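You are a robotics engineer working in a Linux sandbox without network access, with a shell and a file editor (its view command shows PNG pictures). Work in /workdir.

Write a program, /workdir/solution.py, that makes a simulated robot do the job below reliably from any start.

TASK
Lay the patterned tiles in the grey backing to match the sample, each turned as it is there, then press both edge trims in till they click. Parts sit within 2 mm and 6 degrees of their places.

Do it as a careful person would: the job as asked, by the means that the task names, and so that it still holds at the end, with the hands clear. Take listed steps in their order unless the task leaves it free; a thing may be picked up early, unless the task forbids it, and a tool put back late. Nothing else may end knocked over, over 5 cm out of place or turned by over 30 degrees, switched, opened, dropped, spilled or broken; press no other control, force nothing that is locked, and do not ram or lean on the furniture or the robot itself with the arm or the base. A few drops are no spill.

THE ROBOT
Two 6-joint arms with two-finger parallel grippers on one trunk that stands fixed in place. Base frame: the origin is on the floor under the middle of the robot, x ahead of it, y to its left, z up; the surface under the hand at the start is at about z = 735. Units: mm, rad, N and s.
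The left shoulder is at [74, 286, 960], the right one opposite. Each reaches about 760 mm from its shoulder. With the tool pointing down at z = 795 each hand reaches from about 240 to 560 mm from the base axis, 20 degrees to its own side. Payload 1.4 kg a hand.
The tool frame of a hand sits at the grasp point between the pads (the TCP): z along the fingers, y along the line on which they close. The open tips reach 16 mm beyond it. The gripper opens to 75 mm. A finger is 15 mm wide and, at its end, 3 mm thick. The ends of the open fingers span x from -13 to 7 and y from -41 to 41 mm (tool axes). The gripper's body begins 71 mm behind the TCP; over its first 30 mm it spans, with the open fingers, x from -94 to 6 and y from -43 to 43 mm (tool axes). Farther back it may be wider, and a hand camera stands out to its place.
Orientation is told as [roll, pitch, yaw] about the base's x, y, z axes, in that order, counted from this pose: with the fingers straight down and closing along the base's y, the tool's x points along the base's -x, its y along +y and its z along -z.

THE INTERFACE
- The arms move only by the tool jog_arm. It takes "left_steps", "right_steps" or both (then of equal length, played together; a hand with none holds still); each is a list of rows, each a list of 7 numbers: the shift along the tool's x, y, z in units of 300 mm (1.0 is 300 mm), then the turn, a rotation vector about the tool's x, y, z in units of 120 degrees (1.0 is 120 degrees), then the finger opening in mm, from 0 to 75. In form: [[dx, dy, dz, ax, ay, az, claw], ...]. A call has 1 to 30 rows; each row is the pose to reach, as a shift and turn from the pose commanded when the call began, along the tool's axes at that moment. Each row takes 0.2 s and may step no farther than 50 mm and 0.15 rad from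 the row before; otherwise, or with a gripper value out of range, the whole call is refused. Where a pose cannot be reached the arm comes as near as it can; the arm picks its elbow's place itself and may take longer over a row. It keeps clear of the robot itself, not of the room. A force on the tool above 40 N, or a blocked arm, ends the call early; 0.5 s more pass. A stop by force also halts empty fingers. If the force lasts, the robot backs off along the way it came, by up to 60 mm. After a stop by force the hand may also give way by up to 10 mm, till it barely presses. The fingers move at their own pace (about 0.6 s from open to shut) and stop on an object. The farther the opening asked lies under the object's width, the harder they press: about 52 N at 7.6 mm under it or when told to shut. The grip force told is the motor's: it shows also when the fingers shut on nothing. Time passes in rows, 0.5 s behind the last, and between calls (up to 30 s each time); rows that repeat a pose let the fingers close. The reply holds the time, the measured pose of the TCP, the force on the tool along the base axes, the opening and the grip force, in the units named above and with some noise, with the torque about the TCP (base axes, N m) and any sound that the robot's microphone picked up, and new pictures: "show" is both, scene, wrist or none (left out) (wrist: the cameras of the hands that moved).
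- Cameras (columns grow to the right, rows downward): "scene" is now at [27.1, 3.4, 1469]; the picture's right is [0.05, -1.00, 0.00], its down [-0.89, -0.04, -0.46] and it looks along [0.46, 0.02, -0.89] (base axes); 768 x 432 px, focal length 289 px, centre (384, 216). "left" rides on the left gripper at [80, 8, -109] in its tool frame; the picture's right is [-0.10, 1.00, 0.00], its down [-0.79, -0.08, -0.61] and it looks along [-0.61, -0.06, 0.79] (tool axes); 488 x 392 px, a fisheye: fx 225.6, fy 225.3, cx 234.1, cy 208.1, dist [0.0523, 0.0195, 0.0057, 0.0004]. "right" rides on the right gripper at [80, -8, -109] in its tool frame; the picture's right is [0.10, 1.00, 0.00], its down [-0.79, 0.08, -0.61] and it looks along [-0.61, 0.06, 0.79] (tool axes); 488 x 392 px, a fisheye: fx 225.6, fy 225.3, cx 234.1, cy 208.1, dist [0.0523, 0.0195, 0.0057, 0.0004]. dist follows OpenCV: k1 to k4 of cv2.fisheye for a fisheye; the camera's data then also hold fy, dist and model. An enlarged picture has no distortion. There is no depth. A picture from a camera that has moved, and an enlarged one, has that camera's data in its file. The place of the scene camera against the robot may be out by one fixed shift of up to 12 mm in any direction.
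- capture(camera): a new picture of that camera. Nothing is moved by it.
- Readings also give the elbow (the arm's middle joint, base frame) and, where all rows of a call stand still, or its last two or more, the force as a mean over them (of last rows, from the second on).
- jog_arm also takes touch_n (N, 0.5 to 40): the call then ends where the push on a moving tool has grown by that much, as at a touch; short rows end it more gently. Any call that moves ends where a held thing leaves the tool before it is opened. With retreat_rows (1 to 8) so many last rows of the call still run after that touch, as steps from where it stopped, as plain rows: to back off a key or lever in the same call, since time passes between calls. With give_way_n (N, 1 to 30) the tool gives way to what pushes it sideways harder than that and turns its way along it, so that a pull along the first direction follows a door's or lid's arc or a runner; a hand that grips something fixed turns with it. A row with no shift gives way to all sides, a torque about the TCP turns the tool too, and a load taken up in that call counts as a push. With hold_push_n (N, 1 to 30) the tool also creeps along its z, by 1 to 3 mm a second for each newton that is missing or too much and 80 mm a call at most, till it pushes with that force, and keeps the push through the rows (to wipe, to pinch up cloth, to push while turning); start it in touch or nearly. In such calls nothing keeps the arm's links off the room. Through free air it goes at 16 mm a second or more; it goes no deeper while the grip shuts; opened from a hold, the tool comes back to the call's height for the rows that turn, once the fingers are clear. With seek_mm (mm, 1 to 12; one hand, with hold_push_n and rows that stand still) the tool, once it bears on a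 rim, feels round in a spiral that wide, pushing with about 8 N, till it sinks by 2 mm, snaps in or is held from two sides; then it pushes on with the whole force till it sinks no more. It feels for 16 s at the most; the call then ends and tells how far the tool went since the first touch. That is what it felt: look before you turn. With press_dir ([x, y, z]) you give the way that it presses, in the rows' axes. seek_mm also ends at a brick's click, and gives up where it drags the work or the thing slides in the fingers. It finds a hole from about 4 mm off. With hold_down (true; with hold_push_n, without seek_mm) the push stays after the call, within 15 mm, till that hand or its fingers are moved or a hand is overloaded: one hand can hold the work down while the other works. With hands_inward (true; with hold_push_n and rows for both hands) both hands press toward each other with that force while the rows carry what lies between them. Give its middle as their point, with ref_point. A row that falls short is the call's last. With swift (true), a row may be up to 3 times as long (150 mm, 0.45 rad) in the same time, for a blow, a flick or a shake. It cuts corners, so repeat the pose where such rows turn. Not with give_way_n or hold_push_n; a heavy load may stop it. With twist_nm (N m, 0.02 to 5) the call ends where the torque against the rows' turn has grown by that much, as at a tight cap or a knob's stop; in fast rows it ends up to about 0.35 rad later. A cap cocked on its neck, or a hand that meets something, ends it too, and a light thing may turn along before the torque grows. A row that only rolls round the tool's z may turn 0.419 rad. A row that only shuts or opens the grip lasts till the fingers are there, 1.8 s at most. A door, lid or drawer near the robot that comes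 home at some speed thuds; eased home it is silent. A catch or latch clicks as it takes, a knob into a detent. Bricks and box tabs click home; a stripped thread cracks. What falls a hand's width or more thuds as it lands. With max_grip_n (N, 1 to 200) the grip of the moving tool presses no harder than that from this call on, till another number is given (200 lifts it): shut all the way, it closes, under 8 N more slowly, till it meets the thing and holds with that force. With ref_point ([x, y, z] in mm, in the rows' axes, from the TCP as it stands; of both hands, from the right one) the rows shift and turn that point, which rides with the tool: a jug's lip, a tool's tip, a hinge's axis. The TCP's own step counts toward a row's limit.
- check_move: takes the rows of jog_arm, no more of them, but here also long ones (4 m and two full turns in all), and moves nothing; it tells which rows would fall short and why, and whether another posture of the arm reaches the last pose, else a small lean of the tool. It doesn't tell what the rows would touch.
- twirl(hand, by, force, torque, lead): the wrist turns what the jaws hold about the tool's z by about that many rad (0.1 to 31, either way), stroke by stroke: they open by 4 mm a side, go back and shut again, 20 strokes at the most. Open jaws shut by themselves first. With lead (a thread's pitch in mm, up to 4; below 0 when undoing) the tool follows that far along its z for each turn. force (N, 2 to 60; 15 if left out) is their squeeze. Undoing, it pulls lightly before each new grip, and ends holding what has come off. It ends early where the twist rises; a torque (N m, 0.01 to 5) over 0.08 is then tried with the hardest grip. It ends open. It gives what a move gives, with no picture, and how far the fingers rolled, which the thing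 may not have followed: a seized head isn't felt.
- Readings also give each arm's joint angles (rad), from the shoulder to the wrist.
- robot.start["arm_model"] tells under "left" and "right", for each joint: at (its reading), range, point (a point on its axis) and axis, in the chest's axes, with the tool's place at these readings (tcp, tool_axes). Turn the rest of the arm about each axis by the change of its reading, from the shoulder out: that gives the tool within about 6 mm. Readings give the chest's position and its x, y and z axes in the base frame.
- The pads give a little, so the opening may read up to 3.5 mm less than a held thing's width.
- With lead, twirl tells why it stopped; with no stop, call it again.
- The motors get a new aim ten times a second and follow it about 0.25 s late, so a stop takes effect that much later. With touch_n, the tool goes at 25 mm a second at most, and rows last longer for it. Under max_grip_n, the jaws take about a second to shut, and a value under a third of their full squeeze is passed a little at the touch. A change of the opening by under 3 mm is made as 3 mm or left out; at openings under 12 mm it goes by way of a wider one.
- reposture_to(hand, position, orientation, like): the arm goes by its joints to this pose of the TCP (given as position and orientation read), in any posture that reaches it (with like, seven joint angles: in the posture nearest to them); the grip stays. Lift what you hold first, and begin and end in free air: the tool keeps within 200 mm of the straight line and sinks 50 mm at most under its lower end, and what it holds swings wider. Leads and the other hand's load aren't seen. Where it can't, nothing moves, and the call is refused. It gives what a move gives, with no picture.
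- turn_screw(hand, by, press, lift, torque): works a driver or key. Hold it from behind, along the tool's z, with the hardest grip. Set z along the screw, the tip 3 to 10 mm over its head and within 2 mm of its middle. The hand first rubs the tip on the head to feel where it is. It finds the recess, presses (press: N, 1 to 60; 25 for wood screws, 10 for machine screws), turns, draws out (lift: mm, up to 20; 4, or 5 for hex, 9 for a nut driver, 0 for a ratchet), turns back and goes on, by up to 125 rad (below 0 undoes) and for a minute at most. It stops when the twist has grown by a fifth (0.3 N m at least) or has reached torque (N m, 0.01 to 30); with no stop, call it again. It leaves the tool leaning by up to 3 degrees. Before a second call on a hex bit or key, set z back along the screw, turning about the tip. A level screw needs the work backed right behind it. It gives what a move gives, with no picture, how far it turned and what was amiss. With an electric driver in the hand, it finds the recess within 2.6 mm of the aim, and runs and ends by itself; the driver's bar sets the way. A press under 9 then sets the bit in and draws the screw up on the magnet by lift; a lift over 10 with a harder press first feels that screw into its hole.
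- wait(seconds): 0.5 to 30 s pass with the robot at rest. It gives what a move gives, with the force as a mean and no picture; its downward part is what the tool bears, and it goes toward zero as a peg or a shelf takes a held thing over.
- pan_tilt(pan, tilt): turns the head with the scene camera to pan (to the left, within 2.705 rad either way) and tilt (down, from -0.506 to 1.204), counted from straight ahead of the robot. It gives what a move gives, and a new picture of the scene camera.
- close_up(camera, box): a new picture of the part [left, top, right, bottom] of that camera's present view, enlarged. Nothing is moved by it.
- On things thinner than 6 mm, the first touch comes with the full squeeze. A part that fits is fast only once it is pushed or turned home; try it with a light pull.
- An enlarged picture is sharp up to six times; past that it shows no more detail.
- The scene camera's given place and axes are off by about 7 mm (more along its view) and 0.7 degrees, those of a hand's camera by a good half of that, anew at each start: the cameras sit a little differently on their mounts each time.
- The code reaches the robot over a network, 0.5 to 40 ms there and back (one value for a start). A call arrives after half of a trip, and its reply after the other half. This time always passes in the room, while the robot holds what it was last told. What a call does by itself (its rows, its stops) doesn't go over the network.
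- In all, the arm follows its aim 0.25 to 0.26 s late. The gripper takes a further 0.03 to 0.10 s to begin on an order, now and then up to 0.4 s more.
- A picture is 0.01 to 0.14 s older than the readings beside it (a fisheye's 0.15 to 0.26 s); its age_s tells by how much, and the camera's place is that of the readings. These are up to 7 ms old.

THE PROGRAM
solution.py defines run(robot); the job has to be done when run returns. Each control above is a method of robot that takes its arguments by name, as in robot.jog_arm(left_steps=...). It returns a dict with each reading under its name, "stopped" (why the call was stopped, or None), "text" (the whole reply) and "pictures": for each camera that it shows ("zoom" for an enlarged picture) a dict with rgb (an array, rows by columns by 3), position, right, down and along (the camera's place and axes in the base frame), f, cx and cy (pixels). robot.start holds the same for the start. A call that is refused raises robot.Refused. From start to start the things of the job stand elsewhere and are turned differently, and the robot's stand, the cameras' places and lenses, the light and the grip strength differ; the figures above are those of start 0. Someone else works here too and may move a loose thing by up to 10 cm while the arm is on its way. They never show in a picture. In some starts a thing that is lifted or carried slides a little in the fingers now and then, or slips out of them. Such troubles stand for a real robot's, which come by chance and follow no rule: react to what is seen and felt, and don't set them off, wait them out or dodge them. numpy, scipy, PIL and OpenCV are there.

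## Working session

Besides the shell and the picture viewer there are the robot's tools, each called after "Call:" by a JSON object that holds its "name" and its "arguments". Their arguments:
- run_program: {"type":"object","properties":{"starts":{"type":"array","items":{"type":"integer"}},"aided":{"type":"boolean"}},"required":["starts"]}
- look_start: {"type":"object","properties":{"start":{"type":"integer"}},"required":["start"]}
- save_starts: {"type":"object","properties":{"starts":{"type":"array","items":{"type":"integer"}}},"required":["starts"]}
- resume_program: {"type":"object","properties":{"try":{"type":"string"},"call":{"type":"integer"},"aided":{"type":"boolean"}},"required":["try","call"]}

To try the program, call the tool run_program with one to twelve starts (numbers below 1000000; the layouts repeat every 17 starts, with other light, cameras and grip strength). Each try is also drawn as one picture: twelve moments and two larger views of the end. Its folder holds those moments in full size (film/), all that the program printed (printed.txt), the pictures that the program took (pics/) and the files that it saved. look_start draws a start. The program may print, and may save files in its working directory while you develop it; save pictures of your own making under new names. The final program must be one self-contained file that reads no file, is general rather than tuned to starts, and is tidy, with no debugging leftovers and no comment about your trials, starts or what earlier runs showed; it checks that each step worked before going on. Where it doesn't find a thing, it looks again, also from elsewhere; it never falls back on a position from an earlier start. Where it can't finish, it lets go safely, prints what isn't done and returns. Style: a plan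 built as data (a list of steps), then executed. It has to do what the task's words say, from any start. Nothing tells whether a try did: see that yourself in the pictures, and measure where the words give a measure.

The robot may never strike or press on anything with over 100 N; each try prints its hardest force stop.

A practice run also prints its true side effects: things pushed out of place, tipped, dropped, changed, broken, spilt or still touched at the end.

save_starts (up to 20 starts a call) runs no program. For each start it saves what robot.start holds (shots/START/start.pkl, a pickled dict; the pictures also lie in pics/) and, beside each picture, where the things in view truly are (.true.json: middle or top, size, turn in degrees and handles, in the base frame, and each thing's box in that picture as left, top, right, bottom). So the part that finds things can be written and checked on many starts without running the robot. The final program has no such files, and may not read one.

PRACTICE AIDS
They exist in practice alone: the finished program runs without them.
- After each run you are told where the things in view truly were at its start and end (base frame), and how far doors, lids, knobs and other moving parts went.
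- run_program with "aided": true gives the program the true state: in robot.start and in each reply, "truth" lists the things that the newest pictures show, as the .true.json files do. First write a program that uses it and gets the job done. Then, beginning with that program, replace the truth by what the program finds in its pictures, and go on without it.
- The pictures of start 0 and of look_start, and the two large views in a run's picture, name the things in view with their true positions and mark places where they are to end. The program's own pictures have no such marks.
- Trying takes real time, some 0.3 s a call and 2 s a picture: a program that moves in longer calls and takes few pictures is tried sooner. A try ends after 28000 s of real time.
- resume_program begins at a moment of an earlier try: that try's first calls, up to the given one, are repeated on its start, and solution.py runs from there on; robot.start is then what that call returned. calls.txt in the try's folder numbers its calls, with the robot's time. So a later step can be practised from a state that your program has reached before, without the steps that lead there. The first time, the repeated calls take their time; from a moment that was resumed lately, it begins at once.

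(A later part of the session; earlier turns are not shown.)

```bash
cd /workdir; sed -n 290,560p src/h_job.py; cat src/i_plan.py; cat dev/trace.py dev/build.sh dev/lib.py
```

```text
        if norm((kit @ seat - arm.tool @ load.in_hand)[:2, 3]) > 12:
            self.travel(arm, raised(kit @ seat, 22) @ inv(load.in_hand))
            kit = self.find_backing(arm)
        for attempt in range(7):
            depth = -finger_ends(inv(load.in_hand), arm.gap)[:, 2].min()
            goal = raised(seat, max(RIB_TOP + 0.8, depth + 1.5))
            if attempt == 0:
                arm.move(raised(kit @ goal, 1.5) @ inv(load.in_hand), pace=6)
            arm.settle(kit @ goal @ inv(load.in_hand), 0.45)
            self.see_held_tile()
            kit = self.see_backing(arm, kit)
            misses = np.abs(corner_misses(arm.tool @ load.in_hand, kit @ goal))
            if misses[:, :2].max() < 0.75 + 0.08 * attempt and misses[:, 2].max() < 1.5:
                break
        else:
            raise Trouble("the tile does not come to rest over its cell")
        self.let_go(57)
        self.scene.fill(cell)
        arm.move(raised(arm.tool, 18), pace=7)
        arm.grip(OPEN)
        self.inspect(arm, cell)

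    def inspect(self, arm, cell):
        """Look closely at a cell's tile: the doubt about it ends if it lies flat there, else it gets a push."""
        scene, seat, kind = self.scene, self.scene.seat(cell), self.scene.wanted[cell][0]
        kit = self.find_backing(arm)
        frame = self.see_tile(arm, kind, kit @ seat, 9)
        if frame is None or not scene.near_seat(cell, inv(kit) @ frame):
            scene.laid.remove(cell)
            scene.doubtful.remove(cell)
            self.miss(arm, Part(kind, kit @ seat), f"the {kind} tile is not in its cell")
        misses = corner_misses(frame, kit @ seat)
        if np.abs(misses[:, :2]).max() < 1.8 and misses[:, 2].max() < 2.2:
            scene.doubtful.remove(cell)
        else:
            self.nudge(cell, inv(kit) @ frame)

    def reach_for(self, topic, frame, grips, opening):
        """Bring the fingertips over a pose in the backing's frame; the arm and the grip that do it."""
        side, grip = self.planner.touch(topic, self.scene.kit @ frame, grips, self.out[0])
        arm = self.use(side)
        self.travel(arm, raised(self.scene.kit @ frame @ grip, 20), opening=opening)
        return arm, grip

    def nudge(self, cell, lying):
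        """Push a tile that rides on a rib into its cell, with the shut fingertips against its high side."""
        start, end = push_line(flat(*CELLS[cell], TILE_THICK), lying)
        arm, grip = self.reach_for(f"push tile {cell + 1}", start, PUSH_GRIPS, 0)
        kit = self.find_backing(arm)
        for height in (6, 0):
            arm.move(raised(kit @ start @ grip, height), pace=5)
            arm.settle(raised(kit @ start @ grip, height), 0.5 + height / 10)
            kit = self.see_backing(arm, kit)
        arm.settle(kit @ start @ grip, 0.5)
        arm.edge(kit @ end @ grip, pace=1.5)
        arm.settle(kit @ end @ grip, 0.5)
        arm.move(raised(kit @ start @ grip, 8), pace=5)

    def clear_doubts(self):
        """Inspect and push the doubtful tiles till each is seen to lie flat in its cell."""
        for cell in sorted(self.scene.doubtful):
            for _ in range(4):
                if cell in self.scene.doubtful:
                    arm, _ = self.reach_for(f"look at tile {cell + 1}", self.scene.seat(cell), TOUCH_GRIPS, OPEN)
                    self.inspect(arm, cell)
        if self.scene.doubtful:
            raise Trouble("a tile does not go into its cell")

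    def set_down(self, frame):
        """Let go of the load just over this pose on the board."""
        load, arm = self.load, self.load.arm
        self.travel(arm, raised(frame, 22) @ inv(load.in_hand))
        kit = self.track_backing(arm, arm.look())
        goal = raised(frame if kit is None else kit @ inv(self.scene.kit) @ frame, 2.5) @ inv(load.in_hand)
        arm.move(goal, pace=6)
        arm.settle(goal, 1.2)
        self.let_go(arm.gap + 13)
        self.scene.loose.append(Part(load.part.kind, frame))

    def lay_tile(self, cell):
        """Fill one cell of the backing as the sample shows it."""
        for _ in range(8):
            if self.load is None:
                self.search()
                self.clear_doubts()
                if cell in self.scene.laid:
                    return
                self.take_tile(self.planner.tile_move(cell))
            move = self.load.move
            if move.spot is None:
                self.put_tile(move.cell)
            else:
                self.set_down(move.spot)
        raise Trouble("no tile gets to the cell")

    def check_tiles(self):
        """See that every cell shows what the sample shows, and lay anew what does not."""
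        scene, unseen = self.scene, set(range(len(CELLS)))
        for cell in sorted(unseen - scene.laid):
            self.lay_tile(cell)
        for side, place in itertools.product(sorted(SIDES, key=lambda side: side not in self.out), CHECK_VIEWS):
            if unseen and (arm := self.visit(side, scene.kit @ view(side, *place))):
                picture = arm.look()
                kit = self.track_backing(arm, picture)
                for cell in list(unseen) if kit is not None else ():
                    kind, seat = scene.wanted[cell][0], inv(arm.eye) @ kit @ scene.seat(cell)
                    fit = picture.fit(seat, TILE_FINE[kind], (3, 2, 1.2), belief((3, 3, 0.3), (0.005, 0.005, 0.1)))
                    if fit.support > 0.7 and shows(picture, kind, seat, 0.4) and np.abs(corner_misses(fit.frame, seat)).max() < 2:
                        unseen.remove(cell)
        scene.doubtful = unseen
        self.clear_doubts()

    def take_trim(self, move):
        """Find the trim's near end from above, look again from just over it, and grip it."""
        trim, place, (side, grip) = move
        arm = self.use(side)
        for guess in (place @ pose(Y * shift) for shift in (0, 45, -45)):
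            self.travel(arm, arm.within_reach(raised(guess @ pose(Y * 25) @ grip, 45)), opening=OPEN)
            if (frame := self.see_trim(arm, trim, guess, (14, 35))) is not None:
                arm.move(raised(frame @ grip, 16), pace=8, opening=TRIM_OPENING)
                arm.settle(raised(frame @ grip, 16), 1.6)
                frame = self.see_trim(arm, trim, trim.frame, (4, 5))
                break
        if frame is None:
            self.miss(arm, trim, "the trim is not where it was")
        arm.move(frame @ grip, pace=8)
        arm.settle(frame @ grip, 0.7)
        for either in self.arms.values():
            either.clicks = 0
        self.close_on(arm, trim, frame, move, 0, 200)
        self.see_held_trim()

    def see_held_trim(self):
        """Measure how far along its length the trim is held."""
        load, arm = self.load, self.load.arm
        picture = arm.look()
        fit = fit_trim(picture, inv(arm.mount) @ load.in_hand, (1, 14), HELD_TRIM)
        if shows_trim(picture, fit):
            load.in_hand = arm.mount @ fit.frame

    def tongue(self, groove):
        """The held trim's lower edge in a slot's frame: at its near end, under the grip and at its far end."""
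        load, sense = self.load, away(groove)
        stations = (TRIM_HALF[1], inv(load.in_hand)[1, 3], -TRIM_HALF[1])
        edge = [(-TONGUE_HALF * sense, y, -TRIM_HEIGHT) for y in stations]
        return carry(inv(groove) @ load.arm.tool @ load.in_hand, edge) * (sense, 1, 1)

    def level_trim(self, slot):
        """Press the trim on the backing's flat rim, so that it is known again how it lies in the fingers."""
        load, arm = self.load, self.load.arm
        sense = away(arm.tool @ load.in_hand)
        rim = spun(flat(np.sign(SLOTS[slot]) * (SLOT_X + 10.5), 0, TRIM_HEIGHT), 1 - sense)
        self.travel(arm, raised(self.scene.kit @ rim, 20) @ inv(load.in_hand), CLEAR + 20)
        kit = self.find_backing(arm)
        arm.move(raised(kit @ rim, 10) @ inv(load.in_hand), pace=6)
        arm.settle(raised(kit @ rim, 10) @ inv(load.in_hand), 1.0)
        for _ in range(9):
            if arm.lead[2] > -9:
                arm.edge(raised(kit @ rim, (inv(kit) @ arm.tool @ load.in_hand)[2, 3] - TRIM_HEIGHT - 4) @ inv(load.in_hand))
        kit = self.see_backing(arm, kit)
        lying = inv(kit) @ arm.tool @ load.in_hand
        load.in_hand = inv(arm.tool) @ kit @ flat(*lying[:2, 3], TRIM_HEIGHT, heading(lying))
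        arm.relax()

    def enter_slot(self, slot):
        """Dip one corner of the tongue into the slot, slide it to the slot's end, and lower the rest."""
        load, arm, scene = self.load, self.load.arm, self.scene
        sense = away(arm.tool @ load.in_hand)

        def tool(kit, *corner):
            return entering(scene.groove(kit, slot, sense), *corner) @ inv(load.in_hand)

        self.travel(arm, tool(scene.kit, -1.5, 132, 18), CLEAR + 5)
        self.see_held_trim()
        kit = self.find_backing(arm)
        for _ in range(4):
            arm.move(tool(kit, -1.5, 132, 4), pace=6)
            arm.settle(tool(kit, -1.5, 132, 4), 1.0)
            kit = self.see_backing(arm, kit)
            points = self.tongue(scene.groove(kit, slot, sense))
            if np.all(np.abs(points[0] - (-1.5, 132, 4)) < (1.2, 1.5, 2.0)):
                break
        for stage in ENTRY:
            for _ in range(stage.rounds):
                arm.edge(tool(kit, *stage.aim(points[0])), pace=3)
                kit = self.see_backing(arm, kit)
                points = self.tongue(scene.groove(kit, slot, sense))
                if stage.done(*points) or norm(arm.lead) > 14:
                    break
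        if not ENTRY[-1].done(*points):
            raise Trouble("the trim did not go into its slot")
        self.push(arm, arm.tool, FIRM_PUSH)
        if not arm.clicks and self.tongue(scene.groove(self.see_backing(arm, kit), slot, sense))[1, 2] > -5.3:
            raise Trouble("the trim is only part way in its slot")

    def push(self, arm, touch, limit):
        """Press down from a light touch, some newtons more at a time, till there is a click or the limit is reached."""
        clicks, depth = arm.clicks, max(10.0, -arm.lead[2] + 3)
        while arm.clicks == clicks and arm.force[2] < limit and depth < 125:
            arm.bear(raised(touch, -depth))
            if arm.tool[2, 3] < touch[2, 3] - 10:
                raise Trouble("the fingers slid off the trim")
            depth += np.clip(4 * depth / max(arm.force[2], 1), 3, 12)
        arm.relax()

    def insert_trim(self, slot):
        """Set a trim in one of the backing's slots and press it down with the hand that holds it."""
        if self.load is None:
            self.search()
            self.take_trim(self.planner.trim_move(slot))
        arm = self.load.arm
        if not arm.clicks:
            self.level_trim(slot)
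            self.enter_slot(slot)
        self.let_go(15)
        self.scene.slotted.add(slot)
        arm.move(raised(arm.tool, 25), pace=8)

    def press_trim(self, slot):
        """Press harder on the middle of a trim that has not clicked yet, with the shut fingertips."""
        if self.clicked:
            return
        top = flat(SLOTS[slot], 0, TRIM_RESTING)
        arm, grip = self.reach_for("press the trim", top, TOUCH_GRIPS, 0)
        kit = self.find_backing(arm)
        arm.move(raised(kit @ top @ grip, 4), pace=5)
        arm.settle(raised(kit @ top @ grip, 3), 0.7)
        touch = self.see_backing(arm, kit) @ top @ grip
        arm.settle(raised(touch, 1), 0.7)
        self.push(arm, touch, HARDEST_PUSH)
        arm.move(raised(arm.tool, 20), pace=8)
        if not self.clicked:
            raise Trouble("the trim did not click")

    @property
    def clicked(self):
        """Whether a click has been heard since the last trim was taken."""
        return any(arm.clicks for arm in self.arms.values())

    def recover(self):
        """Ease off, see whether the load is still there, and get clear of the board."""
        for arm in (self.arms[side] for side in self.out):
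            arm.relax()
            if self.load and not self.load.held:
                self.lost, self.load = (arm.side, arm.tool[:2, 3]), None
            if self.load and self.load.part.kind == "trim" and arm.clicks:
                continue
            if self.load is None:
                arm.grip(min(OPEN, max(arm.opening, arm.gap + 8 * (arm.gap > arm.opening + 2))))
            arm.move(arm.within_reach(raised(arm.tool, max(5.0, 50 + TIP - arm.tool[2, 3]))), pace=8)

    def withdraw(self):
        """Put back what is still in a hand, and take the hands away."""
        if load := self.load:
            places = [pose(X * shift) @ load.part.frame for shift in (0, 15, -15, 30, -30)]
            self.set_down(min(places, key=lambda place: np.isinf(self.planner.effort(load.arm.side, place @ inv(load.in_hand)))))
        for side in list(self.out):
            self.park(side)


# ---------------------------------------------------------------- the plan

Step = namedtuple("Step", "title action arguments tries")

PLAN = [
    Step("find the backing with the left camera", Job.locate, ("left",), 2),
    Step("read the sample", Job.read_sample, ("left",), 2),
    Step("survey the left side", Job.survey, ("left",), 3),
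    Step("find the backing with the right camera", Job.locate, ("right",), 2),
    Step("survey the right side", Job.survey, ("right",), 3),
    Step("find all parts", Job.find_parts, (), 3),
    *(Step(f"lay the tile in row {row + 1}, column {column + 1}", Job.lay_tile, (5 * row + column,), 8)
      for column in range(5) for row in range(2)),
    Step("check the tiles", Job.check_tiles, (), 6),
    Step("press the near trim into its slot", Job.insert_trim, (0,), 8),
    Step("make the near trim click", Job.press_trim, (0,), 5),
    Step("press the far trim into its slot", Job.insert_trim, (1,), 8),
    Step("make the far trim click", Job.press_trim, (1,), 5),
    Step("check the finished panel", Job.check_tiles, (), 3),
]
WITHDRAW = Step("take the hands away", Job.withdraw, (), 4)


def perform(job, step, refused):
    """Try a step till it works; whether it did."""
    job.planner.tried.clear()
    for attempt in range(step.tries):
        try:
            if attempt:
                job.recover()
            step.action(job, *step.arguments)
            return True
        except (Trouble, refused) as trouble:
            print(f"{step.title}: {trouble}")
    return False


def run(robot):
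    job, undone = Job(robot), list(PLAN)
    while undone and perform(job, undone[0], robot.Refused):
        undone.pop(0)
    if undone:
        perform(job, Step("get clear", Job.recover, (), 2), robot.Refused)
    if not perform(job, WITHDRAW, robot.Refused):
        undone.append(WITHDRAW)
    print("Not done: " + "; ".join(step.title for step in undone) if undone else "The tiles are laid and both trims have clicked home.")


import pickle, copy, builtins, traceback, time as _time
np.set_printoptions(precision=1, suppress=True, linewidth=200)
U = np.repeat([1, DEG], 3)
def _things(rep):
    t = rep.get('truth') or []
    return [x for x in (t.get('things', []) if isinstance(t, dict) else t) if 'shirt' not in x['name']]
class _S: seen = []; n = 0; t = 0.0; lines = []; looks = []; states = {}; job = None; fmax = 0; jogs = []
def log(*a): _S.lines.append('%4d %5.0f ' % (_S.n, _S.t) + ' '.join(str(x) for x in a))
def print(*a): log('!!', *a); builtins.print('%d %.0f' % (_S.n, _S.t), *a)
class _Robot:
    def __init__(s, r): _S.seen = [(t['name'], np.array(t['centre'])) for t in _things(r.start)]; s.r = r; s.start = r.start; s.Refused = r.Refused
    def __getattr__(s, k):
        def f(**kw):
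            rep = getattr(s.r, k)(**kw); _S.n += 1; _S.t = rep.get('time_s', _S.t)
            if k == 'jog_arm':
                side = 'left' if 'left_steps' in kw else 'right'
                extra = [l for l in rep['text'].split('\n') if l and not l.startswith(('left_', 'right_', 'time', 'chest', 'head', 'truth', 'left joints', 'right joints'))]
                F = np.array(rep[side + '_contact_force'])
                _S.jogs.append((_S.n, side, len(kw[side + '_steps']), rep[side + '_position'], F, rep[side + '_finger_gap']))
                if extra or norm(F) > 7: log('   jog', side, 'F', F, 'gap', rep[side + '_finger_gap'], extra)
            for t in _things(rep):
                c = np.array(t['centre']); key = t['name']
                if not any(n == key and norm(c - o) < 2.5 for n, o in _S.seen):
                    _S.seen.append((key, c)); l = _S.job and _S.job.load
                    if not (l and l.part.kind in key and c[2] > 771): log('      TRUTH', key, c, t.get('yaw'), t.get('tilt'))
            return rep
        return f
def _wrap(cls, name, after=None, before=None):
    old = getattr(cls, name)
    def new(self, *a, **k):
        if before: before(self, *a, **k)
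        r = old(self, *a, **k)
        if after: after(self, r, *a, **k)
        return r
    setattr(cls, name, new)
def _u(T): return untwist(T) / U
def _look(a, p, zoom=None):
    j = _S.job; l = j.load
    _S.looks.append((_S.n, a.side, a.tool, a.mount, a.gap, copy.deepcopy(j.scene), l and (l.part.kind, l.in_hand)))
_wrap(Arm, 'look', _look)
_wrap(Arm, 'find_fingers', lambda a, r: log('fingers', a.side, r, a.mount[:3, 3]))
_fb = fit_backing
def fit_backing(*a, **k): _S.fb = _fb(*a, **k); return _S.fb
_fh = fit_held_tile
def fit_held_tile(p, k, f, c):
    r = _fh(p, k, f, c); log('    heldtile %.2f' % r.support, _u(inv(f) @ r.frame)); return r
_S.rf = (None, 0, 0)
_fr = fit_trim
def fit_trim(*a, **k): _S.fr = _fr(*a, **k); return _S.fr
_rf = read_face
def read_face(*a, **k): _S.rf = _rf(*a, **k); return _S.rf
_so = stands_out
def stands_out(*a, **k): _S.so = _so(*a, **k); return _S.so
_cm = corner_misses
def corner_misses(f, g):
    r = _cm(f, g); log('      miss', _u(inv(g) @ f), 'xy %.2f' % np.abs(r[:, :2]).max()); return r
_wrap(Job, 'glimpse_backing', lambda j, r, a, p, g: log('    kit %.2f n%d' % (_S.fb.support, _S.fb.count), _u(inv(g) @ a.eye @ _S.fb.frame), 'NO' * (r is None)))
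_rt = refit_tile
def refit_tile(p, k, f, s): _S.ft = _rt(p, k, f, s); _S.refits.append((_S.n, k, f, s, _S.ft.frame, _S.ft.support)); return _S.ft
_S.refits = []
_wrap(Job, 'see_tile', lambda j, r, a, k, g, s: log('    tile %.2f %s%d %.2f' % (_S.ft.support, str(_S.rf[0])[0], _S.rf[1], _S.rf[2]), _u(inv(g) @ a.eye @ _S.ft.frame), 'NO' * (r is None), 'F', a.force))
_wrap(Job, 'scan', lambda j, r, a: log('  scan', a.side, a.tool[:3, 3].round(), 'missing', dict(j.scene.missing()), 'loose', len(j.scene.loose)))
_wrap(Job, 'find_parts', lambda j, r: log('parts', [(p.kind[0], p.frame[:3, 3].round().astype(int).tolist(), round(heading(p.frame) / DEG)) for p in j.scene.loose]))
_wrap(Job, 'read_sample', lambda j, r, s: log('sample', ' '.join(k[0] + str(q) for k, q in j.scene.wanted), _u(j.scene.sample)))
_wrap(Job, 'take_tile', None, lambda j, m: log(' take', m.tile.kind, m.tile.frame[:3, 3].round(), m.grip.side, 'pitch %.0f' % ((np.pi - tilt(m.grip.frame)) / DEG), 'cell', m.cell, m.spot is not None and m.spot[:2, 3]))
_wrap(Job, 'take_trim', None, lambda j, m: log(' take trim', m.trim.frame[:3, 3].round(), m.grip.side, 'head %.0f' % (heading(m.place) / DEG), 'lean', (m.place @ m.grip.frame)[:2, 2] / -DEG, 'off %.0f' % carry(m.grip.frame, Z * TIP)[1]))
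_wrap(Job, 'see_trim', lambda j, r, a, t, g, s: log('    trim %.2f' % _S.fr.support, 'NO' if r is None else _u(inv(g) @ t.frame)))
_wrap(Job, 'close_on', lambda j, r, a, *k: log('  held gap', a.gap, 'F', a.force), lambda j, a, p, *k: log('  close'))
_wrap(Job, 'see_held_trim', lambda j, r: log('  held trim %.2f' % _S.fr.support, _tr(j.load.in_hand)))
def _tr(h): return np.r_[carry(inv(h), Z * TIP), np.arcsin(h[2, 1]) / DEG, np.arcsin(h[1, 2]) / DEG]
_wrap(Job, 'tongue', lambda j, r, g: log('      tongue', r[0], 'held %.1f' % r[1, 2], 'far', r[2, [0, 2]], 'F', j.load.arm.force, 'L', j.load.arm.lead))
_wrap(Job, 'level_trim', lambda j, r, s: log('  levelled', _tr(j.load.in_hand)))
_wrap(Job, 'push', lambda j, r, a, *k: log('  pushed; clicks', a.clicks))
_wrap(Job, 'nudge', lambda j, r, *a: log('  NUDGED'))
_wrap(Job, 'reach_for', lambda j, r, t, f, *a: log('  reach', t, r[0].side, _u(f)[[0, 1, 2, 5]], 'lean %.0f' % ((np.pi - tilt(r[1])) / DEG)))
_wrap(Job, 'let_go', lambda j, r, *a: log('  let go'))
_wrap(Job, 'recover', None, lambda j: log(' recover'))
_init = Job.__init__
def _i(j, r): _init(j, r); _S.job = j
Job.__init__ = _i
_perform = perform
def _state(job):
    robots = [a.robot for a in job.arms.values()]
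    for a in job.arms.values(): a.robot = None
    lens = [a.lens for a in job.arms.values()]
    for a in job.arms.values(): a.lens = None
    try:
        d = dict(arms={k: {n: v for n, v in vars(a).items() if n not in ('chain', 'robot', 'lens')} for k, a in job.arms.items()}, out=list(job.out),
                 scene={**vars(job.scene), 'loose': [(p.kind, p.frame) for p in job.scene.loose]})
        return pickle.dumps(d)
    finally:
        for a, r, l in zip(job.arms.values(), robots, lens): a.robot, a.lens = r, l
def perform(job, step, refused):
    log('STEP', step.title); _S.states[step.title] = (_S.n, _state(job)); return _perform(job, step, refused)
_run = run
def run(robot):
    try: _run(_Robot(robot))
    except Exception: print(traceback.format_exc())
    finally:
        open('log.txt', 'w').write('\n'.join(_S.lines) + '\n')
        looks = [(*l[:5], {**vars(l[5]), 'loose': [(p.kind, p.frame) for p in l[5].loose]}, l[6]) for l in _S.looks]
        pickle.dump((looks, _S.states, _S.jogs, _S.refits), open('trace.pkl', 'wb'))
#!/bin/bash
cd /workdir; cat src/*.py "$@" > solution.py; python3 -m py_compile solution.py && wc -l solution.py
import glob as _g, pickle, json, time, sys
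from PIL import Image
for _f in sorted(_g.glob('/workdir/src/*.py')): exec(compile(open(_f).read(),_f,'exec'))
np.set_printoptions(precision=2,suppress=True,linewidth=200)
def load(path):
    d=json.load(open(path+'.json')); d['rgb']=np.array(Image.open(path+'.png').convert('RGB')); return d
def truth(s):
    T={}
    for c in ['scene','left','right']:
        for t in json.load(open(f'/workdir/shots/{s}/pics/000_{c}.true.json'))['things']: T[(t['name'],tuple(t['centre']))]=t
    return list(T.values())
def draw(pic,items,scale=2,mask=None):
    im=np.clip(pic.rgb,0,255).astype(np.uint8).copy()
    if mask is not None: im[mask==0]=im[mask==0]//2+np.array([0,0,90],np.uint8)
    im=cv2.resize(im,None,fx=scale,fy=scale,interpolation=cv2.INTER_CUBIC)
    for T,P,c in items:
        for u in pic.project(carry(T,P)): cv2.circle(im,tuple(np.round(((u+.5)*scale-.5)*8).astype(int).tolist()),8,c,-1,cv2.LINE_AA,3)
    return im
def grid(ims,cols,out='/tmp/m.png'):
    h=max(i.shape[0] for i in ims); w=max(i.shape[1] for i in ims); W=np.zeros((h*((len(ims)+cols-1)//cols),w*cols,3),np.uint8)
    for k,i in enumerate(ims): W[k//cols*h:k//cols*h+i.shape[0],k%cols*w:k%cols*w+i.shape[1]]=i
    Image.fromarray(W).save(out)
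def plot(series,w=300,h=240,title=''):
    im=np.full((h,w,3),255,np.uint8); xs=np.concatenate([np.array(x,float) for x,y in series]); ys=np.concatenate([np.array(y,float) for x,y in series])
    fx=lambda x:10+(w-20)*(np.array(x)-xs.min())/(np.ptp(xs)+1e-9); fy=lambda y:h-10-(h-30)*(np.array(y)-ys.min())/(np.ptp(ys)+1e-9)
    for k,(x,y) in enumerate(series):
        c=[(200,0,0),(0,0,200),(0,150,0),(150,100,0)][k%4]; P=np.c_[fx(x),fy(y)].astype(np.int32); cv2.polylines(im,[P],False,c,1,cv2.LINE_AA)
        for p in P: cv2.circle(im,tuple(p.tolist()),2,c,-1)
    cv2.putText(im,'%s x%.0f..%.0f y%.1f..%.1f'%(title,xs.min(),xs.max(),ys.min(),ys.max()),(4,14),0,.42,(0,0,0),1,cv2.LINE_AA); return im
_LK={}
def look(run,n):
    """picture, tool, mount, scene, load of a traced look"""
    if run not in _LK: _LK[run]={l[0]:(*l,f) for l,f in zip(pickle.load(open(f'/workdir/runs/{run}/trace.pkl','rb'))[0],sorted((f for f in _g.glob(f'/workdir/runs/{run}/pics/*.png') if '/000_' not in f),key=lambda f:int(f.split('/')[-1].split('_')[0])))}
    _,side,tool,mount,gap,sd,ld=_LK[run][n][:7]
    p=Picture(load(_LK[run][n][-1][:-4])); p.whole=p.free; p.free=p.masked(inv(mount),hand_bodies(gap))
    sc=Scene(); vars(sc).update(sd); sc.loose=[Part(*x) for x in sd['loose']]
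    return p,tool,mount,sc,ld
U=np.repeat([1,DEG],3)
```

```bash
cd /workdir; cat dev/lg.sh; ls runs | tail -14; for s in 35 31; do echo "== $s"; awk '/STEP press the near/{f=1} f' runs/017_start$s/log.txt | grep -v "   kit \|miss " | cut -c1-170 | head -90; done
```

```text
#!/bin/bash
# lg.sh run from to
grep -v 'jog.*\[".* joints allow[^"]*"\]$' /workdir/runs/$1/log.txt | awk -v a=${2:-0} -v b=${3:-99999} '$1>=a && $1<=b' | sed -e 's/  */ /g' -e 's/\[ /[/g' -e 's/ \]/]/g' | cut -c1-${4:-170}
015_start25
016_start18
017_start29
017_start30
017_start31
017_start32
017_start33
017_start34
017_start35
017_start36
017_start37
017_start38
017_start39
017_start40
== 35
 351   422 STEP press the near trim into its slot
 351   422  take trim [ 188. -177.    3.] right head 169 lean [-1.9 -9.8] off 58
 354   433     trim 1.00 [-2.7 -3.6 -0.   0.  -0.   0.6]
 356   435     trim 0.99 [ 3.3  0.8  0.   0.   0.  -0.5]
 359   438   close
 361   442   held gap 9.9 F [ 0.4 -0.5 -1.3]
 362   442   held trim 0.94 [ 0.6 57.8 -7.8 -9.8  0. ]
 374   458    jog right F [0.6 1.1 7. ] gap 9.9 []
 376   459   levelled [ 0.6 57.8 -6.7 -9.9 -0.3]
 379   462   held trim 0.75 [ 0.7 59.  -6.7 -9.9 -0.3]
 383   465       tongue [ -2.3 132.3   3.8] held 8.9 far [-2.3 22.7] F [ 0.6  0.7 -0.1] L [-0.4  0.4  1.1]
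 385   466       tongue [ -2.8 132.    0.2] held 5.8 far [-3.2 20.7] F [-0.4  0.7  0.3] L [-0.4 -0.3 -2. ]
 387   467       tongue [ -2.  132.5  -4.1] held 1.1 far [-1.5 15. ] F [ 1.1  1.5 -0.2] L [-0.8 -0.3 -1.4]
 389   470       tongue [ -2.3 134.4  -5.6] held -2.8 far [-4.  5.] F [-0.4 -1.3 -1. ] L [-1.2 -1.9 -1. ]
 390   473       TRUTH aluminium edge trim [301.  75. 771.] 90.0 1
 391   473       tongue [ -2.8 134.4  -5.4] held -5.0 far [-2.6 -3.8] F [-1.8  0.1  2.3] L [-1.7 -3.  -4.2]
 392   474    jog right F [0.2 1.3 7. ] gap 9.9 []
 393   475    jog right F [ 0.  -0.7  9. ] gap 9.9 []
 394   476    jog right F [-0.9 -1.6 11. ] gap 9.9 []
 395   477    jog right F [-2.  -2.5 15.1] gap 9.9 []
 396   478    jog right F [-3.5 -4.3 18.5] gap 9.9 []
 397   479    jog right F [-4.9 -5.  23.4] gap 9.9 ['heard: snap']
 398   481   pushed; clicks 1
 399   483   let go
 400   485 STEP make the near trim click
 400   485 STEP press the far trim into its slot
 400   485  take trim [-142. -112.    3.] right head 176 lean [  7.1 -10.5] off 38
 402   487     trim 0.93 [-0.6 -0.8 -0.1 -0.   0.   0. ]
 405   491     trim 0.98 [1.  1.4 0.  0.  0.  0.2]
 409   495   close
 411   498   held gap 10.1 F [-0.8  0.1 -1.5]
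 412   498   held trim 0.96 [ 0.3 39.2 -8.6 -9.8 -0. ]
 427   517   levelled [  0.3  39.2 -10.6 -10.2  -0.2]
 430   521   held trim 0.74 [ -0.1  39.5 -10.6 -10.2  -0.2]
 433   522       tongue [ -1.3 132.3   3.6] held 10.4 far [-0.8 23.4] F [-0.6 -0.3 -0.3] L [-1.5  0.  -2.6]
 435   523       tongue [ -2.  132.9  -0.1] held 6.2 far [-1.8 18.3] F [-1.2 -1.3 -1. ] L [-0.9  1.4 -1.9]
 437   524       tongue [ -1.4 132.1  -0.7] held 5.5 far [-1.6 17.5] F [1.9 1.1 0.8] L [-4.1  0.8 -5.9]
 439   526       tongue [ -1.4 132.1  -0.8] held 5.5 far [-1.5 17.5] F [-0.1  0.4  0.9] L [-4.8 -0.7 -8.7]
 441   527       tongue [ -1.2 131.7  -2.2] held 4.5 far [-1.4 17.4] F [ 0.4 -0.6  1.8] L [ -6.2  -1.9 -11. ]
 443   528       tongue [ -1.2 131.7  -2.2] held 4.6 far [-1.2 17.6] F [-0.7 -0.1  2.6] L [ -7.6  -2.2 -12.8]
 445   531       tongue [ -1.3 131.4  -4.2] held 0.4 far [-4.4  9.4] F [-0.2  0.7  3.3] L [ -8.1  -6.6 -14.1]
 447   535       tongue [ -1.8 131.4  -3.4] held -0.1 far [-3.8  6.1] F [-1.6 -1.2  4.8] L [ -8.6  -8.5 -20.7]
 447   535 !! press the far trim into its slot: the trim did not go into its slot
 447   535  recover
 459   550    jog right F [-4.7 -4.9  3.3] gap 9.9 []
 461   551   levelled [ -0.1  39.4 -10.6 -10.9  -0.4]
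 464   555   held trim 0.80 [ -0.2  39.4 -10.5 -10.9  -0.4]
 469   559       tongue [ -1.9 133.1   3.2] held 9.2 far [-1.4 20.7] F [-0.1 -0.7 -0.9] L [1.3 2.4 5.7]
 471   560       tongue [ -0.7 131.1   0.8] held 7.5 far [-1.6 20.5] F [-0.4 -0.4 -0.2] L [-0.4  0.6  0.2]
 473   561       tongue [ -1.5 131.   -0.8] held 6.3 far [-2.4 20.1] F [0.9 1.2 0.7] L [-2.3  0.3 -3.4]
 475   562       tongue [ -3.1 132.1  -4.2] held 2.8 far [-1.5 16.2] F [-0.8 -1.   0.6] L [-1.8 -0.3 -3.8]
 477   566       tongue [ -3.1 134.6  -6.6] held -3.4 far [-4.6  2.9] F [-1.7 -1.2 -0.8] L [-1.5 -1.9 -1.6]
 478   570       TRUTH aluminium edge trim [429.  75. 771.] -90.0 1
 479   570       tongue [ -3.6 134.5  -5.6] held -5.0 far [-3.6 -4.1] F [-2.3 -1.3  1.2] L [-1.7 -3.5 -6.4]
 481   572    jog right F [0.4 1.1 7.6] gap 9.9 []
 482   574    jog right F [-0.5  0.3 11.6] gap 9.9 []
 483   575    jog right F [-2.3 -1.6 13.3] gap 10.1 []
 484   576    jog right F [-3.4 -1.9 17.1] gap 10.1 ['heard: snap']
 485   578   pushed; clicks 1
 486   580   let go
 487   582 STEP make the far trim click
 487   582 STEP check the finished panel
 490   588 STEP take the hands away
 491   595 !! The tiles are laid and both trims have clicked home.
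== 31
 330   441 STEP press the near trim into its slot
 330   441  take trim [176.  -0.   3.] right head -179 lean [ -3.  -28.7] off 59
 334   452     trim 1.00 [ 1.2  0.6 -0.   0.  -0.  -1.1]
 336   455     trim 0.96 [-0.1 -0.2  0.   0.   0.  -0.1]
 338   457   close
 340   461   held gap 9.8 F [-0.8  0.6 -1.2]
 341   461   held trim 0.87 [  0.1  58.3  -6.2 -30.1  -0. ]
 350   474    jog right F [-2.1 -2.7  8.6] gap 9.8 []
 352   475   levelled [  0.1  58.3  -6.  -29.9   0.2]
 355   478   held trim 0.42 [  1.4  58.9  -6.  -29.9   0.2]
 358   480       tongue [ -2.1 131.8   4.2] held 8.9 far [-3.8 22.6] F [0.2 0.2 0.1] L [-1.1 -0.6 -2.4]
 360   481       tongue [ -2.2 131.4  -0.2] held 4.9 far [-2.5 20.2] F [0.5 0.8 0.5] L [-0.4 -1.6 -1.9]
 362   482       tongue [ -1.1 132.   -3.2] held 2.0 far [-2.1 17.4] F [0.6 1.1 1.1] L [-2.2 -1.9 -3.5]
 364   484       tongue [ -1.  132.9  -4.1] held 0.5 far [-0.2 14.3] F [ 0.3 -1.4  0.8] L [-4.3 -2.  -3.8]
 366   485       tongue [ -1.  132.9  -4. ] held 0.6 far [-0.2 14.3] F [-0.2 -0.5  0.2] L [-6.1 -1.4 -3.5]
 368   486       tongue [ -1.  132.9  -4.1] held 0.5 far [-0.1 14.3] F [ 1.3  0.7 -1.5] L [-8.2 -0.8 -3.1]
 370   487       tongue [ -1.  132.9  -4.1] held 0.6 far [ 0.  14.6] F [ 1.7  0.  -1. ] L [-10.2  -0.   -2.5]
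 372   490       tongue [ -1.6 132.9  -4.2] held -0.8 far [-3.   9.2] F [-0.1 -0.8  0. ] L [-10.9  -4.8  -4.5]
 374   491       tongue [ -1.7 133.5  -3.9] held -1.0 far [-3.1  7.6] F [ 0.8 -0.3 -0.8] L [-11.   -8.2  -5.6]
 376   494       tongue [ -2.3 134.2  -5.9] held -4.8 far [-2.2 -1.4] F [-0.5 -2.9  2.8] L [-12.3  -8.4  -7.9]
 376   494 !! press the near trim into its slot: the trim did not go into its slot
 376   494  recover
 386   506    jog right F [-0.8 -2.9  6.8] gap 9.8 []
 388   507   levelled [  1.4  58.9  -6.  -30.    0.3]
 391   510   held trim 0.65 [  0.1  58.4  -6.1 -30.    0.3]
 395   513       tongue [ -1.6 131.1   3.4] held 8.1 far [-3.3 22.1] F [ 0.2  0.7 -0.2] L [-0.4  0.6  2.8]
 397   514       tongue [ -1.8 131.2   1.9] held 6.9 far [-2.1 21.5] F [-0.1  0.6  0.4] L [-0.1 -1.8 -3.9]
 399   516       tongue [ -2.7 133.2  -2.9] held 1.9 far [-2.5 15.9] F [-0.2  0.7  0.7] L [-0.1 -0.9 -2.5]
 401   517       tongue [ -2.3 132.9  -4.6] held 0.2 far [-2.1 14.3] F [-0.2 -1.5 -0.3] L [-1.1  0.5 -2.6]
 403   519       tongue [ -2.7 135.8  -5.7] held -2.9 far [-3.1  5.5] F [-1.6 -1.6  0.2] L [-0.8 -1.5 -2.1]
 405   522       tongue [ -2.8 131.1  -6.3] held -4.9 far [-3.7 -0.9] F [-1.1 -0.3  0.6] L [-1.3 -5.7 -5.3]
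 407   523       tongue [ -2.5 130.9  -6. ] held -4.8 far [-3.7 -1.3] F [-0.9 -0.1  1.1] L [-3.1 -9.3 -8.6]
 409   525       tongue [ -2.5 130.9  -6.1] held -4.9 far [-3.9 -1.5] F [-0.2 -1.8  2.3] L [ -3.2 -13.2 -11.5]
 409   525 !! press the near trim into its slot: the trim did not go into its slot
 409   525  recover
 424   541   levelled [  0.1  58.4  -6.  -30.1   0.2]
 427   544   held trim 0.48 [  0.1  58.4  -6.  -30.1   0.2]
 430   546       tongue [ -1.1 131.7   4.7] held 9.1 far [-1.9 22.2] F [ 1.  -0.7  0.1] L [-1.1 -0.6 -2.4]
 432   547       tongue [ -1.6 132.6   0.4] held 5.3 far [-2.5 19.8] F [ 0.5 -0.2  1.2] L [-1.2 -0.5 -1.6]
 434   548       tongue [ -2.5 132.3  -3.7] held 1.4 far [-1.3 16.5] F [ 0.1 -0.7  1.2] L [-2.1 -0.9 -2.5]
 436   551       tongue [ -2.7 135.4  -5.2] held -2.3 far [-3.6  6. ] F [-1.1 -0.5 -0.4] L [-2.2 -1.7 -1.5]
 438   554       tongue [ -2.9 131.4  -5.4] held -4.3 far [-3.4 -0.9] F [ 0.  -1.2 -0.1] L [-3.  -5.4 -5. ]
 440   556       tongue [ -2.7 131.2  -5.6] held -4.5 far [-3.3 -1. ] F [ 1.1 -0.2  1.4] L [-3.5 -9.4 -8.9]
 442   557       tongue [ -2.6 131.2  -6.5] held -5.2 far [-3.3 -1.4] F [-0.7 -2.   3. ] L [ -5.1 -12.8 -12. ]
 442   557 !! press the near trim into its slot: the trim did not go into its slot
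 442   557  recover
 452   569    jog right F [-0.8 -5.   9.7] gap 9.8 []
 454   570   levelled [  0.1  58.4  -6.  -30.    0.4]
 457   574   held trim 0.49 [  1.4  58.3  -6.  -30.    0.4]
 462   577       tongue [ -2.5 130.9   3. ] held 7.8 far [-3.8 21.7] F [ 0.6  0.9 -0.8] L [1.8 1.4 3.9]
 464   578       tongue [ -1.9 130.9  -0.2] held 4.8 far [-2.7 19.5] F [-0.3  0.3  1.1] L [ 0.5 -2.2 -1.7]
 466   580       tongue [ -1.1 130.4  -3.4] held 1.9 far [-0.3 17.4] F [ 0.7  0.7 -0.2] L [-1.9 -3.8 -2.8]
 468   581       tongue [ -0.9 131.   -4. ] held 1.2 far [ 0.3 16.3] F [ 0.4 -0.7 -0.3] L [-5.  -4.2 -2.8]
 470   582       tongue [ -1.  131.1  -3.9] held 1.2 far [-0.4 16.2] F [ 2.   0.9 -0.7] L [-6.6 -4.7 -1.8]
 472   583       tongue [ -1.  131.5  -3.8] held 1.2 far [-2.5 15.6] F [ 2.   0.8 -0.9] L [-7.7 -5.3 -1.7]
 474   584       tongue [ -1.1 131.8  -3.4] held 1.6 far [-1.4 16.2] F [ 1.5  0.1 -1.1] L [-9.2 -6.1 -2.9]
 476   587       tongue [ -1.6 133.7  -4.1] held -1.0 far [-2.9  8.1] F [-0.4 -0.3 -0.1] L [-11.5  -8.6  -6. ]
 478   590       tongue [ -2.1 135.7  -5.8] held -5.4 far [-1.8 -4. ] F [-0.8 -1.6  2.1] L [-11.3  -9.3  -6.7]
 479   591    jog right F [-1.3 -2.9  6.8] gap 9.8 []
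 480   592    jog right F [-1.8 -4.7 10.2] gap 9.8 []
 481   594    jog right F [-3.7 -8.4 15.9] gap 9.8 []
 482   595    jog right F [-4.1 -9.6 19. ] gap 9.8 []
 483   596    jog right F [ -4.5 -11.5  23.5] gap 9.8 []
 484   597    jog right F [ -7.2 -14.3  28.5] gap 9.8 []
 485   599   pushed; clicks 0
 486   599       tongue [ -1.6 135.4  -6.9] held -6.0 far [-2.3 -3.6] F [ 0.  -2.3  4.4] L [-0.1  0.3 -1.7]
 487   600       TRUTH yellow patterned tile [289.  72. 769.] 90.0 0
 487   600   let go
 488   602 STEP make the near trim click
 489   607   reach press the trim right [-64.    0.   15.5   0. ] lean 0
 503   620    jog right F [ 0.6 -1.2  7. ] gap 0.0 []
 504   622    jog right F [ 0.9  0.  11. ] gap 0.0 []
 505   623    jog right F [ 0.2 -3.4 13.7] gap 0.0 []
 506   624    jog right F [-0.1 -3.7 17.2] gap 0.0 []
 507   625    jog right F [-0.6 -4.1 17.7] gap 0.0 ["right hand out of reach, approached as far as the arm can: row 2 (row 2: the arm would meet the robot's body; short b
 507   625 !! make the near trim click: the right arm stopped: out of reach
 507   625  recover
 508   626    jog right F [ 0.1 -3.5 19.4] gap 0.0 []
 509   628    jog right F [ 0.7 -3.8 18. ] gap 0.0 []
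 510   630    jog right F [-1.5 -4.2  6.3] gap 0.0 []
 512   632   reach press the trim right [-64.    0.   15.5   0. ] lean 10
 524   643    jog right F [ 0.7 -0.1  7.4] gap 0.0 []
 525   645    jog right F [ 0.4 -0.1 11.2] gap 0.0 []
 526   646    jog right F [-0.3 -0.2 12.9] gap 0.0 ["right hand out of reach, approached as far as the arm can: row 2 (row 2: the arm would meet the robot's body; short b
 526   646 !! make the near trim click: the right arm stopped: out of reach
 526   646  recover
 527   646    jog right F [ 0.6  0.3 12.2] gap 0.0 []
 528   648    jog right F [ 0.8 -0.3 11.6] gap 0.0 []
 531   656   reach press the trim right [-64.    0.   15.5   0. ] lean 10
 539   663    jog right F [0.8 0.4 7.6] gap 0.0 []
```

```bash
cd /workdir; for d in runs/01[2-7]_start*; do n=$(grep -c "take " $d/log.txt 2>/dev/null); echo "$d takes=$n: $(grep '!!' $d/log.txt | cut -c1-130 | grep -v 'clicked home' | head -4 | tr '\n' '|')"; done; dev/lg.sh 017_start39 0 9999 200 | awk '/STEP press the near/{f=1} f' | grep -v " kit " | head -40
```

```text
runs/012_start13 takes=: 
runs/012_start5 takes=: 
runs/012_start9 takes=: 
runs/013_start0 takes=20:  353   426 !! stand the near trim in its slot: the trim is not where it was| 361   440 !! stand the near trim in its slot: the trim is not where it was| 399   490 !! stand the near trim in its slot: the trim did not go into its slot| 467   569 !! stand the far trim in its slot: the backing is not where it was|
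runs/013_start5 takes=15:  101   152 !! lay the tile in row 1, column 2: the right arm stopped: stopped in row 9 (right hand): the held thing left the tool;| 256   332 !! lay the tile in row 2, column 3: the green tile is not where it was| 267   349 !! lay the tile in row 2, column 3: the green tile is not where it was| 275   364 !! lay the tile in row 2, column 3: the green tile is not where it was|
runs/013_start9 takes=16:   71   116 !! lay the tile in row 2, column 1: the fingers did not get hold of the yellow part| 417   524 !! stand the far trim in its slot: the fingers did not get hold of the trim part| 438   558 !! stand the far trim in its slot: the backing is not to be seen from here| 449   570 !! stand the far trim in its slot: the backing is not where it was|
runs/014_start17 takes=14:  445   551 !! stand the far trim in its slot: the right arm stopped: stopped in row 7 (right hand): the held thing left the tool; | 488   603 !! stand the far trim in its slot: the trim did not go into its slot| 551   686 !! press the far trim home: the fingers slid off the trim|
runs/014_start18 takes=19:  267   348 !! lay the tile in row 1, column 4: the tile is not to be seen between the fingers| 374   478 !! stand the near trim in its slot: the left arm stopped: out of reach| 382   495 !! stand the near trim in its slot: the right arm stopped: out of reach| 388   501 !! stand the near trim in its slot: the right arm stopped: out of reach|
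runs/014_start19 takes=18:  393   501 !! stand the near trim in its slot: the trim is not where it was| 405   526 !! stand the near trim in its slot: the trim is not where it was| 481   636 !! stand the far trim in its slot: the left arm stopped: stopped in row 8 (left hand): the held thing left the tool; th| 527   692 !! stand the far trim in its slot: the trim did not go into its slot|
runs/014_start20 takes=14:  510   610 !! stand the far trim in its slot: the trim did not go into its slot|
runs/014_start21 takes=9:  271   364 !! lay the tile in row 1, column 4: the tile is not to be seen between the fingers| 293   381 !! lay the tile in row 1, column 4: the tile is not to be seen between the fingers| 332   409 !! lay the tile in row 1, column 4: the tile does not come to rest over its cell| 419   488 !! lay the tile in row 1, column 4: the yellow tile does not go into its cell|
runs/014_start22 takes=15:  164   219 !! lay the tile in row 2, column 1: the yellow tile does not go into its cell| 412   502 !! lay the tile in row 2, column 3: the green tile does not go into its cell| 438   543 !! lay the tile in row 2, column 3: something holds the left hand back| 452   559 !! lay the tile in row 2, column 3: something holds the left hand back|
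runs/014_start23 takes=7:  186   231 !! lay the tile in row 1, column 2: the yellow tile does not go into its cell| 317   389 !! lay the tile in row 1, column 3: the tile is not to be seen between the fingers| 321   393 !! lay the tile in row 1, column 3: the tile is not to be seen between the fingers| 325   397 !! lay the tile in row 1, column 3: the tile is not to be seen between the fingers|
runs/014_start24 takes=14:  131   184 !! lay the tile in row 2, column 1: the tile does not come to rest over its cell| 174   213 !! lay the tile in row 2, column 1: the tile does not come to rest over its cell| 263   293 !! lay the tile in row 2, column 1: the yellow tile does not go into its cell|
runs/014_start25 takes=14:  123   171 !! lay the tile in row 1, column 1: the blue tile does not go into its cell|
runs/014_start26 takes=13: 
runs/014_start27 takes=14:  270   352 !! lay the tile in row 2, column 4: the left arm stopped: out of reach|
runs/014_start28 takes=13:  440   566 !! stand the far trim in its slot: the trim did not go into its slot|
runs/015_start22 takes=: 
runs/015_start25 takes=: 
runs/016_start18 takes=: 
runs/017_start29 takes=13: 
runs/017_start30 takes=13: 
runs/017_start31 takes=14:  376   494 !! press the near trim into its slot: the trim did not go into its slot| 409   525 !! press the near trim into its slot: the trim did not go into its slot| 442   557 !! press the near trim into its slot: the trim did not go into its slot| 507   625 !! make the near trim click: the right arm stopped: out of reach|
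runs/017_start32 takes=13: 
runs/017_start33 takes=12:  227   301 !! lay the tile in row 1, column 4: the left arm stopped: stopped in row 10 (left hand): the held thing left the tool; | 370   471 !! press the near trim into its slot: no arm can reach to carry a trim| 373   474 !! press the near trim into its slot: no arm can reach to carry a trim| 376   478 !! press the near trim into its slot: no arm can reach to carry a trim|
runs/017_start34 takes=1:   25    40 !! find the backing with the left camera: the left camera does not find the backing|  52    82 !! find the backing with the left camera: the left camera does not find the backing|  56    88 !! Not done: find the backing with the left camera; read the sample; survey the left side; find the backing with the ri|
runs/017_start35 takes=13:  447   535 !! press the far trim into its slot: the trim did not go into its slot|
runs/017_start36 takes=13: 
runs/017_start37 takes=14: 
runs/017_start38 takes=13: 
runs/017_start39 takes=14:   44    85 !! lay the tile in row 1, column 1: the right arm stopped: stopped in row 6 (right hand): the held thing left the tool;| 467   570 !! press the near trim into its slot: the left arm stopped: stopped in row 10 (left hand): the held thing left the tool| 629   864 !! press the far trim into its slot: no arm can reach to carry a trim| 682   975 !! press the far trim into its slot: no arm can reach to carry a trim|
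runs/017_start40 takes=15:  361   469 !! lay the tile in row 2, column 5: the left arm stopped: stopped in row 7 (left hand): the held thing left the tool; t|
 451 545 STEP press the near trim into its slot
 451 545 take trim [129. 15. 3.] left head -1 lean [-12.7 19.8] off 39
 453 552 trim 0.89 [0.7 -14.1 -0. 0. 0. 1.1]
 456 556 jog left F [-7.1 2.8 1.3] gap 26.9 []
 458 558 trim 0.67 [0.6 -0.7 0. 0. 0. -0.2]
 462 562 close
 464 566 held gap 10.1 F [2. -0.5 -2.]
 465 566 held trim 0.68 [0. 39.4 -6.8 -20.1 0.]
 467 570 jog left F [3.1 -1.6 -0.3] gap 0.0 ['stopped in row 10 (left hand): the held thing left the tool; the commanded pose is now the measured one']
 467 570 !! press the near trim into its slot: the left arm stopped: stopped in row 10 (left hand): the held thing left the tool; the commanded pose is now the measured one
 467 570 recover
 472 578 scan left [-66. 43. 137.] missing {'trim': 1} loose 1
 474 583 scan left [-66. 40. 138.] missing {'trim': 1} loose 1
 476 590 scan left [-65. 42. 138.] missing {'trim': 1} loose 1
 478 597 scan left [-129. 59. 151.] missing {'trim': 1} loose 1
 480 601 scan left [-129. 290. 152.] missing {'trim': 1} loose 1
 482 605 scan left [-16. 71. 151.] missing {'trim': 1} loose 1
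 484 609 scan left [11. 288. 150.] missing {'trim': 1} loose 1
 486 613 scan left [9. 114. 148.] missing {'trim': 1} loose 1
 488 616 scan left [53. 283. 147.] missing {'trim': 1} loose 1
 490 622 scan left [-129. 61. 150.] missing {'trim': 1} loose 1
 492 626 scan left [-131. 289. 150.] missing {'trim': 1} loose 1
 494 630 scan left [-22. 76. 150.] missing {'trim': 1} loose 1
 496 634 scan left [11. 291. 150.] missing {'trim': 1} loose 1
 498 638 scan left [-0. 118. 151.] missing {'trim': 1} loose 1
 500 641 scan left [16. 285. 147.] missing {'trim': 1} loose 1
 503 652 scan right [-129. -61. 152.] missing {'trim': 1} loose 1
 505 656 scan right [-128. -287. 152.] missing {'trim': 1} loose 1
 507 660 scan right [-39. -89. 150.] missing {'trim': 1} loose 1
 509 664 scan right [10. -287. 151.] missing {'trim': 1} loose 1
 511 667 scan right [-10. -134. 150.] missing {'trim': 1} loose 1
 513 671 scan right [47. -294. 152.] missing {'trim': 1} loose 1
 515 676 scan right [-131. -60. 149.] missing {'trim': 1} loose 1
 517 680 scan right [-127. -289. 150.] missing {'trim': 1} loose 1
 519 684 scan right [-39. -92. 152.] missing {'trim': 1} loose 1
 521 688 scan right [13. -288. 152.] missing {'trim': 1} loose 1
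 523 691 scan right [-19. -139. 145.] missing {'trim': 1} loose 1
 525 695 scan right [21. -298. 152.] missing {'trim': 1} loose 1
 525 695 take trim [173. -0. 3.] left head -0 lean [-21.8 19.7] off 39
 529 707 trim 0.75 [0.6 1.4 -0. -0. 0. 0.5]grep: runs/012_start13/log.txt: No such file or directory
grep: runs/012_start5/log.txt: No such file or directory
grep: runs/012_start9/log.txt: No such file or directory
grep: runs/015_start22/log.txt: No such file or directory
grep: runs/015_start25/log.txt: No such file or directory
grep: runs/016_start18/log.txt: No such file or directory
```

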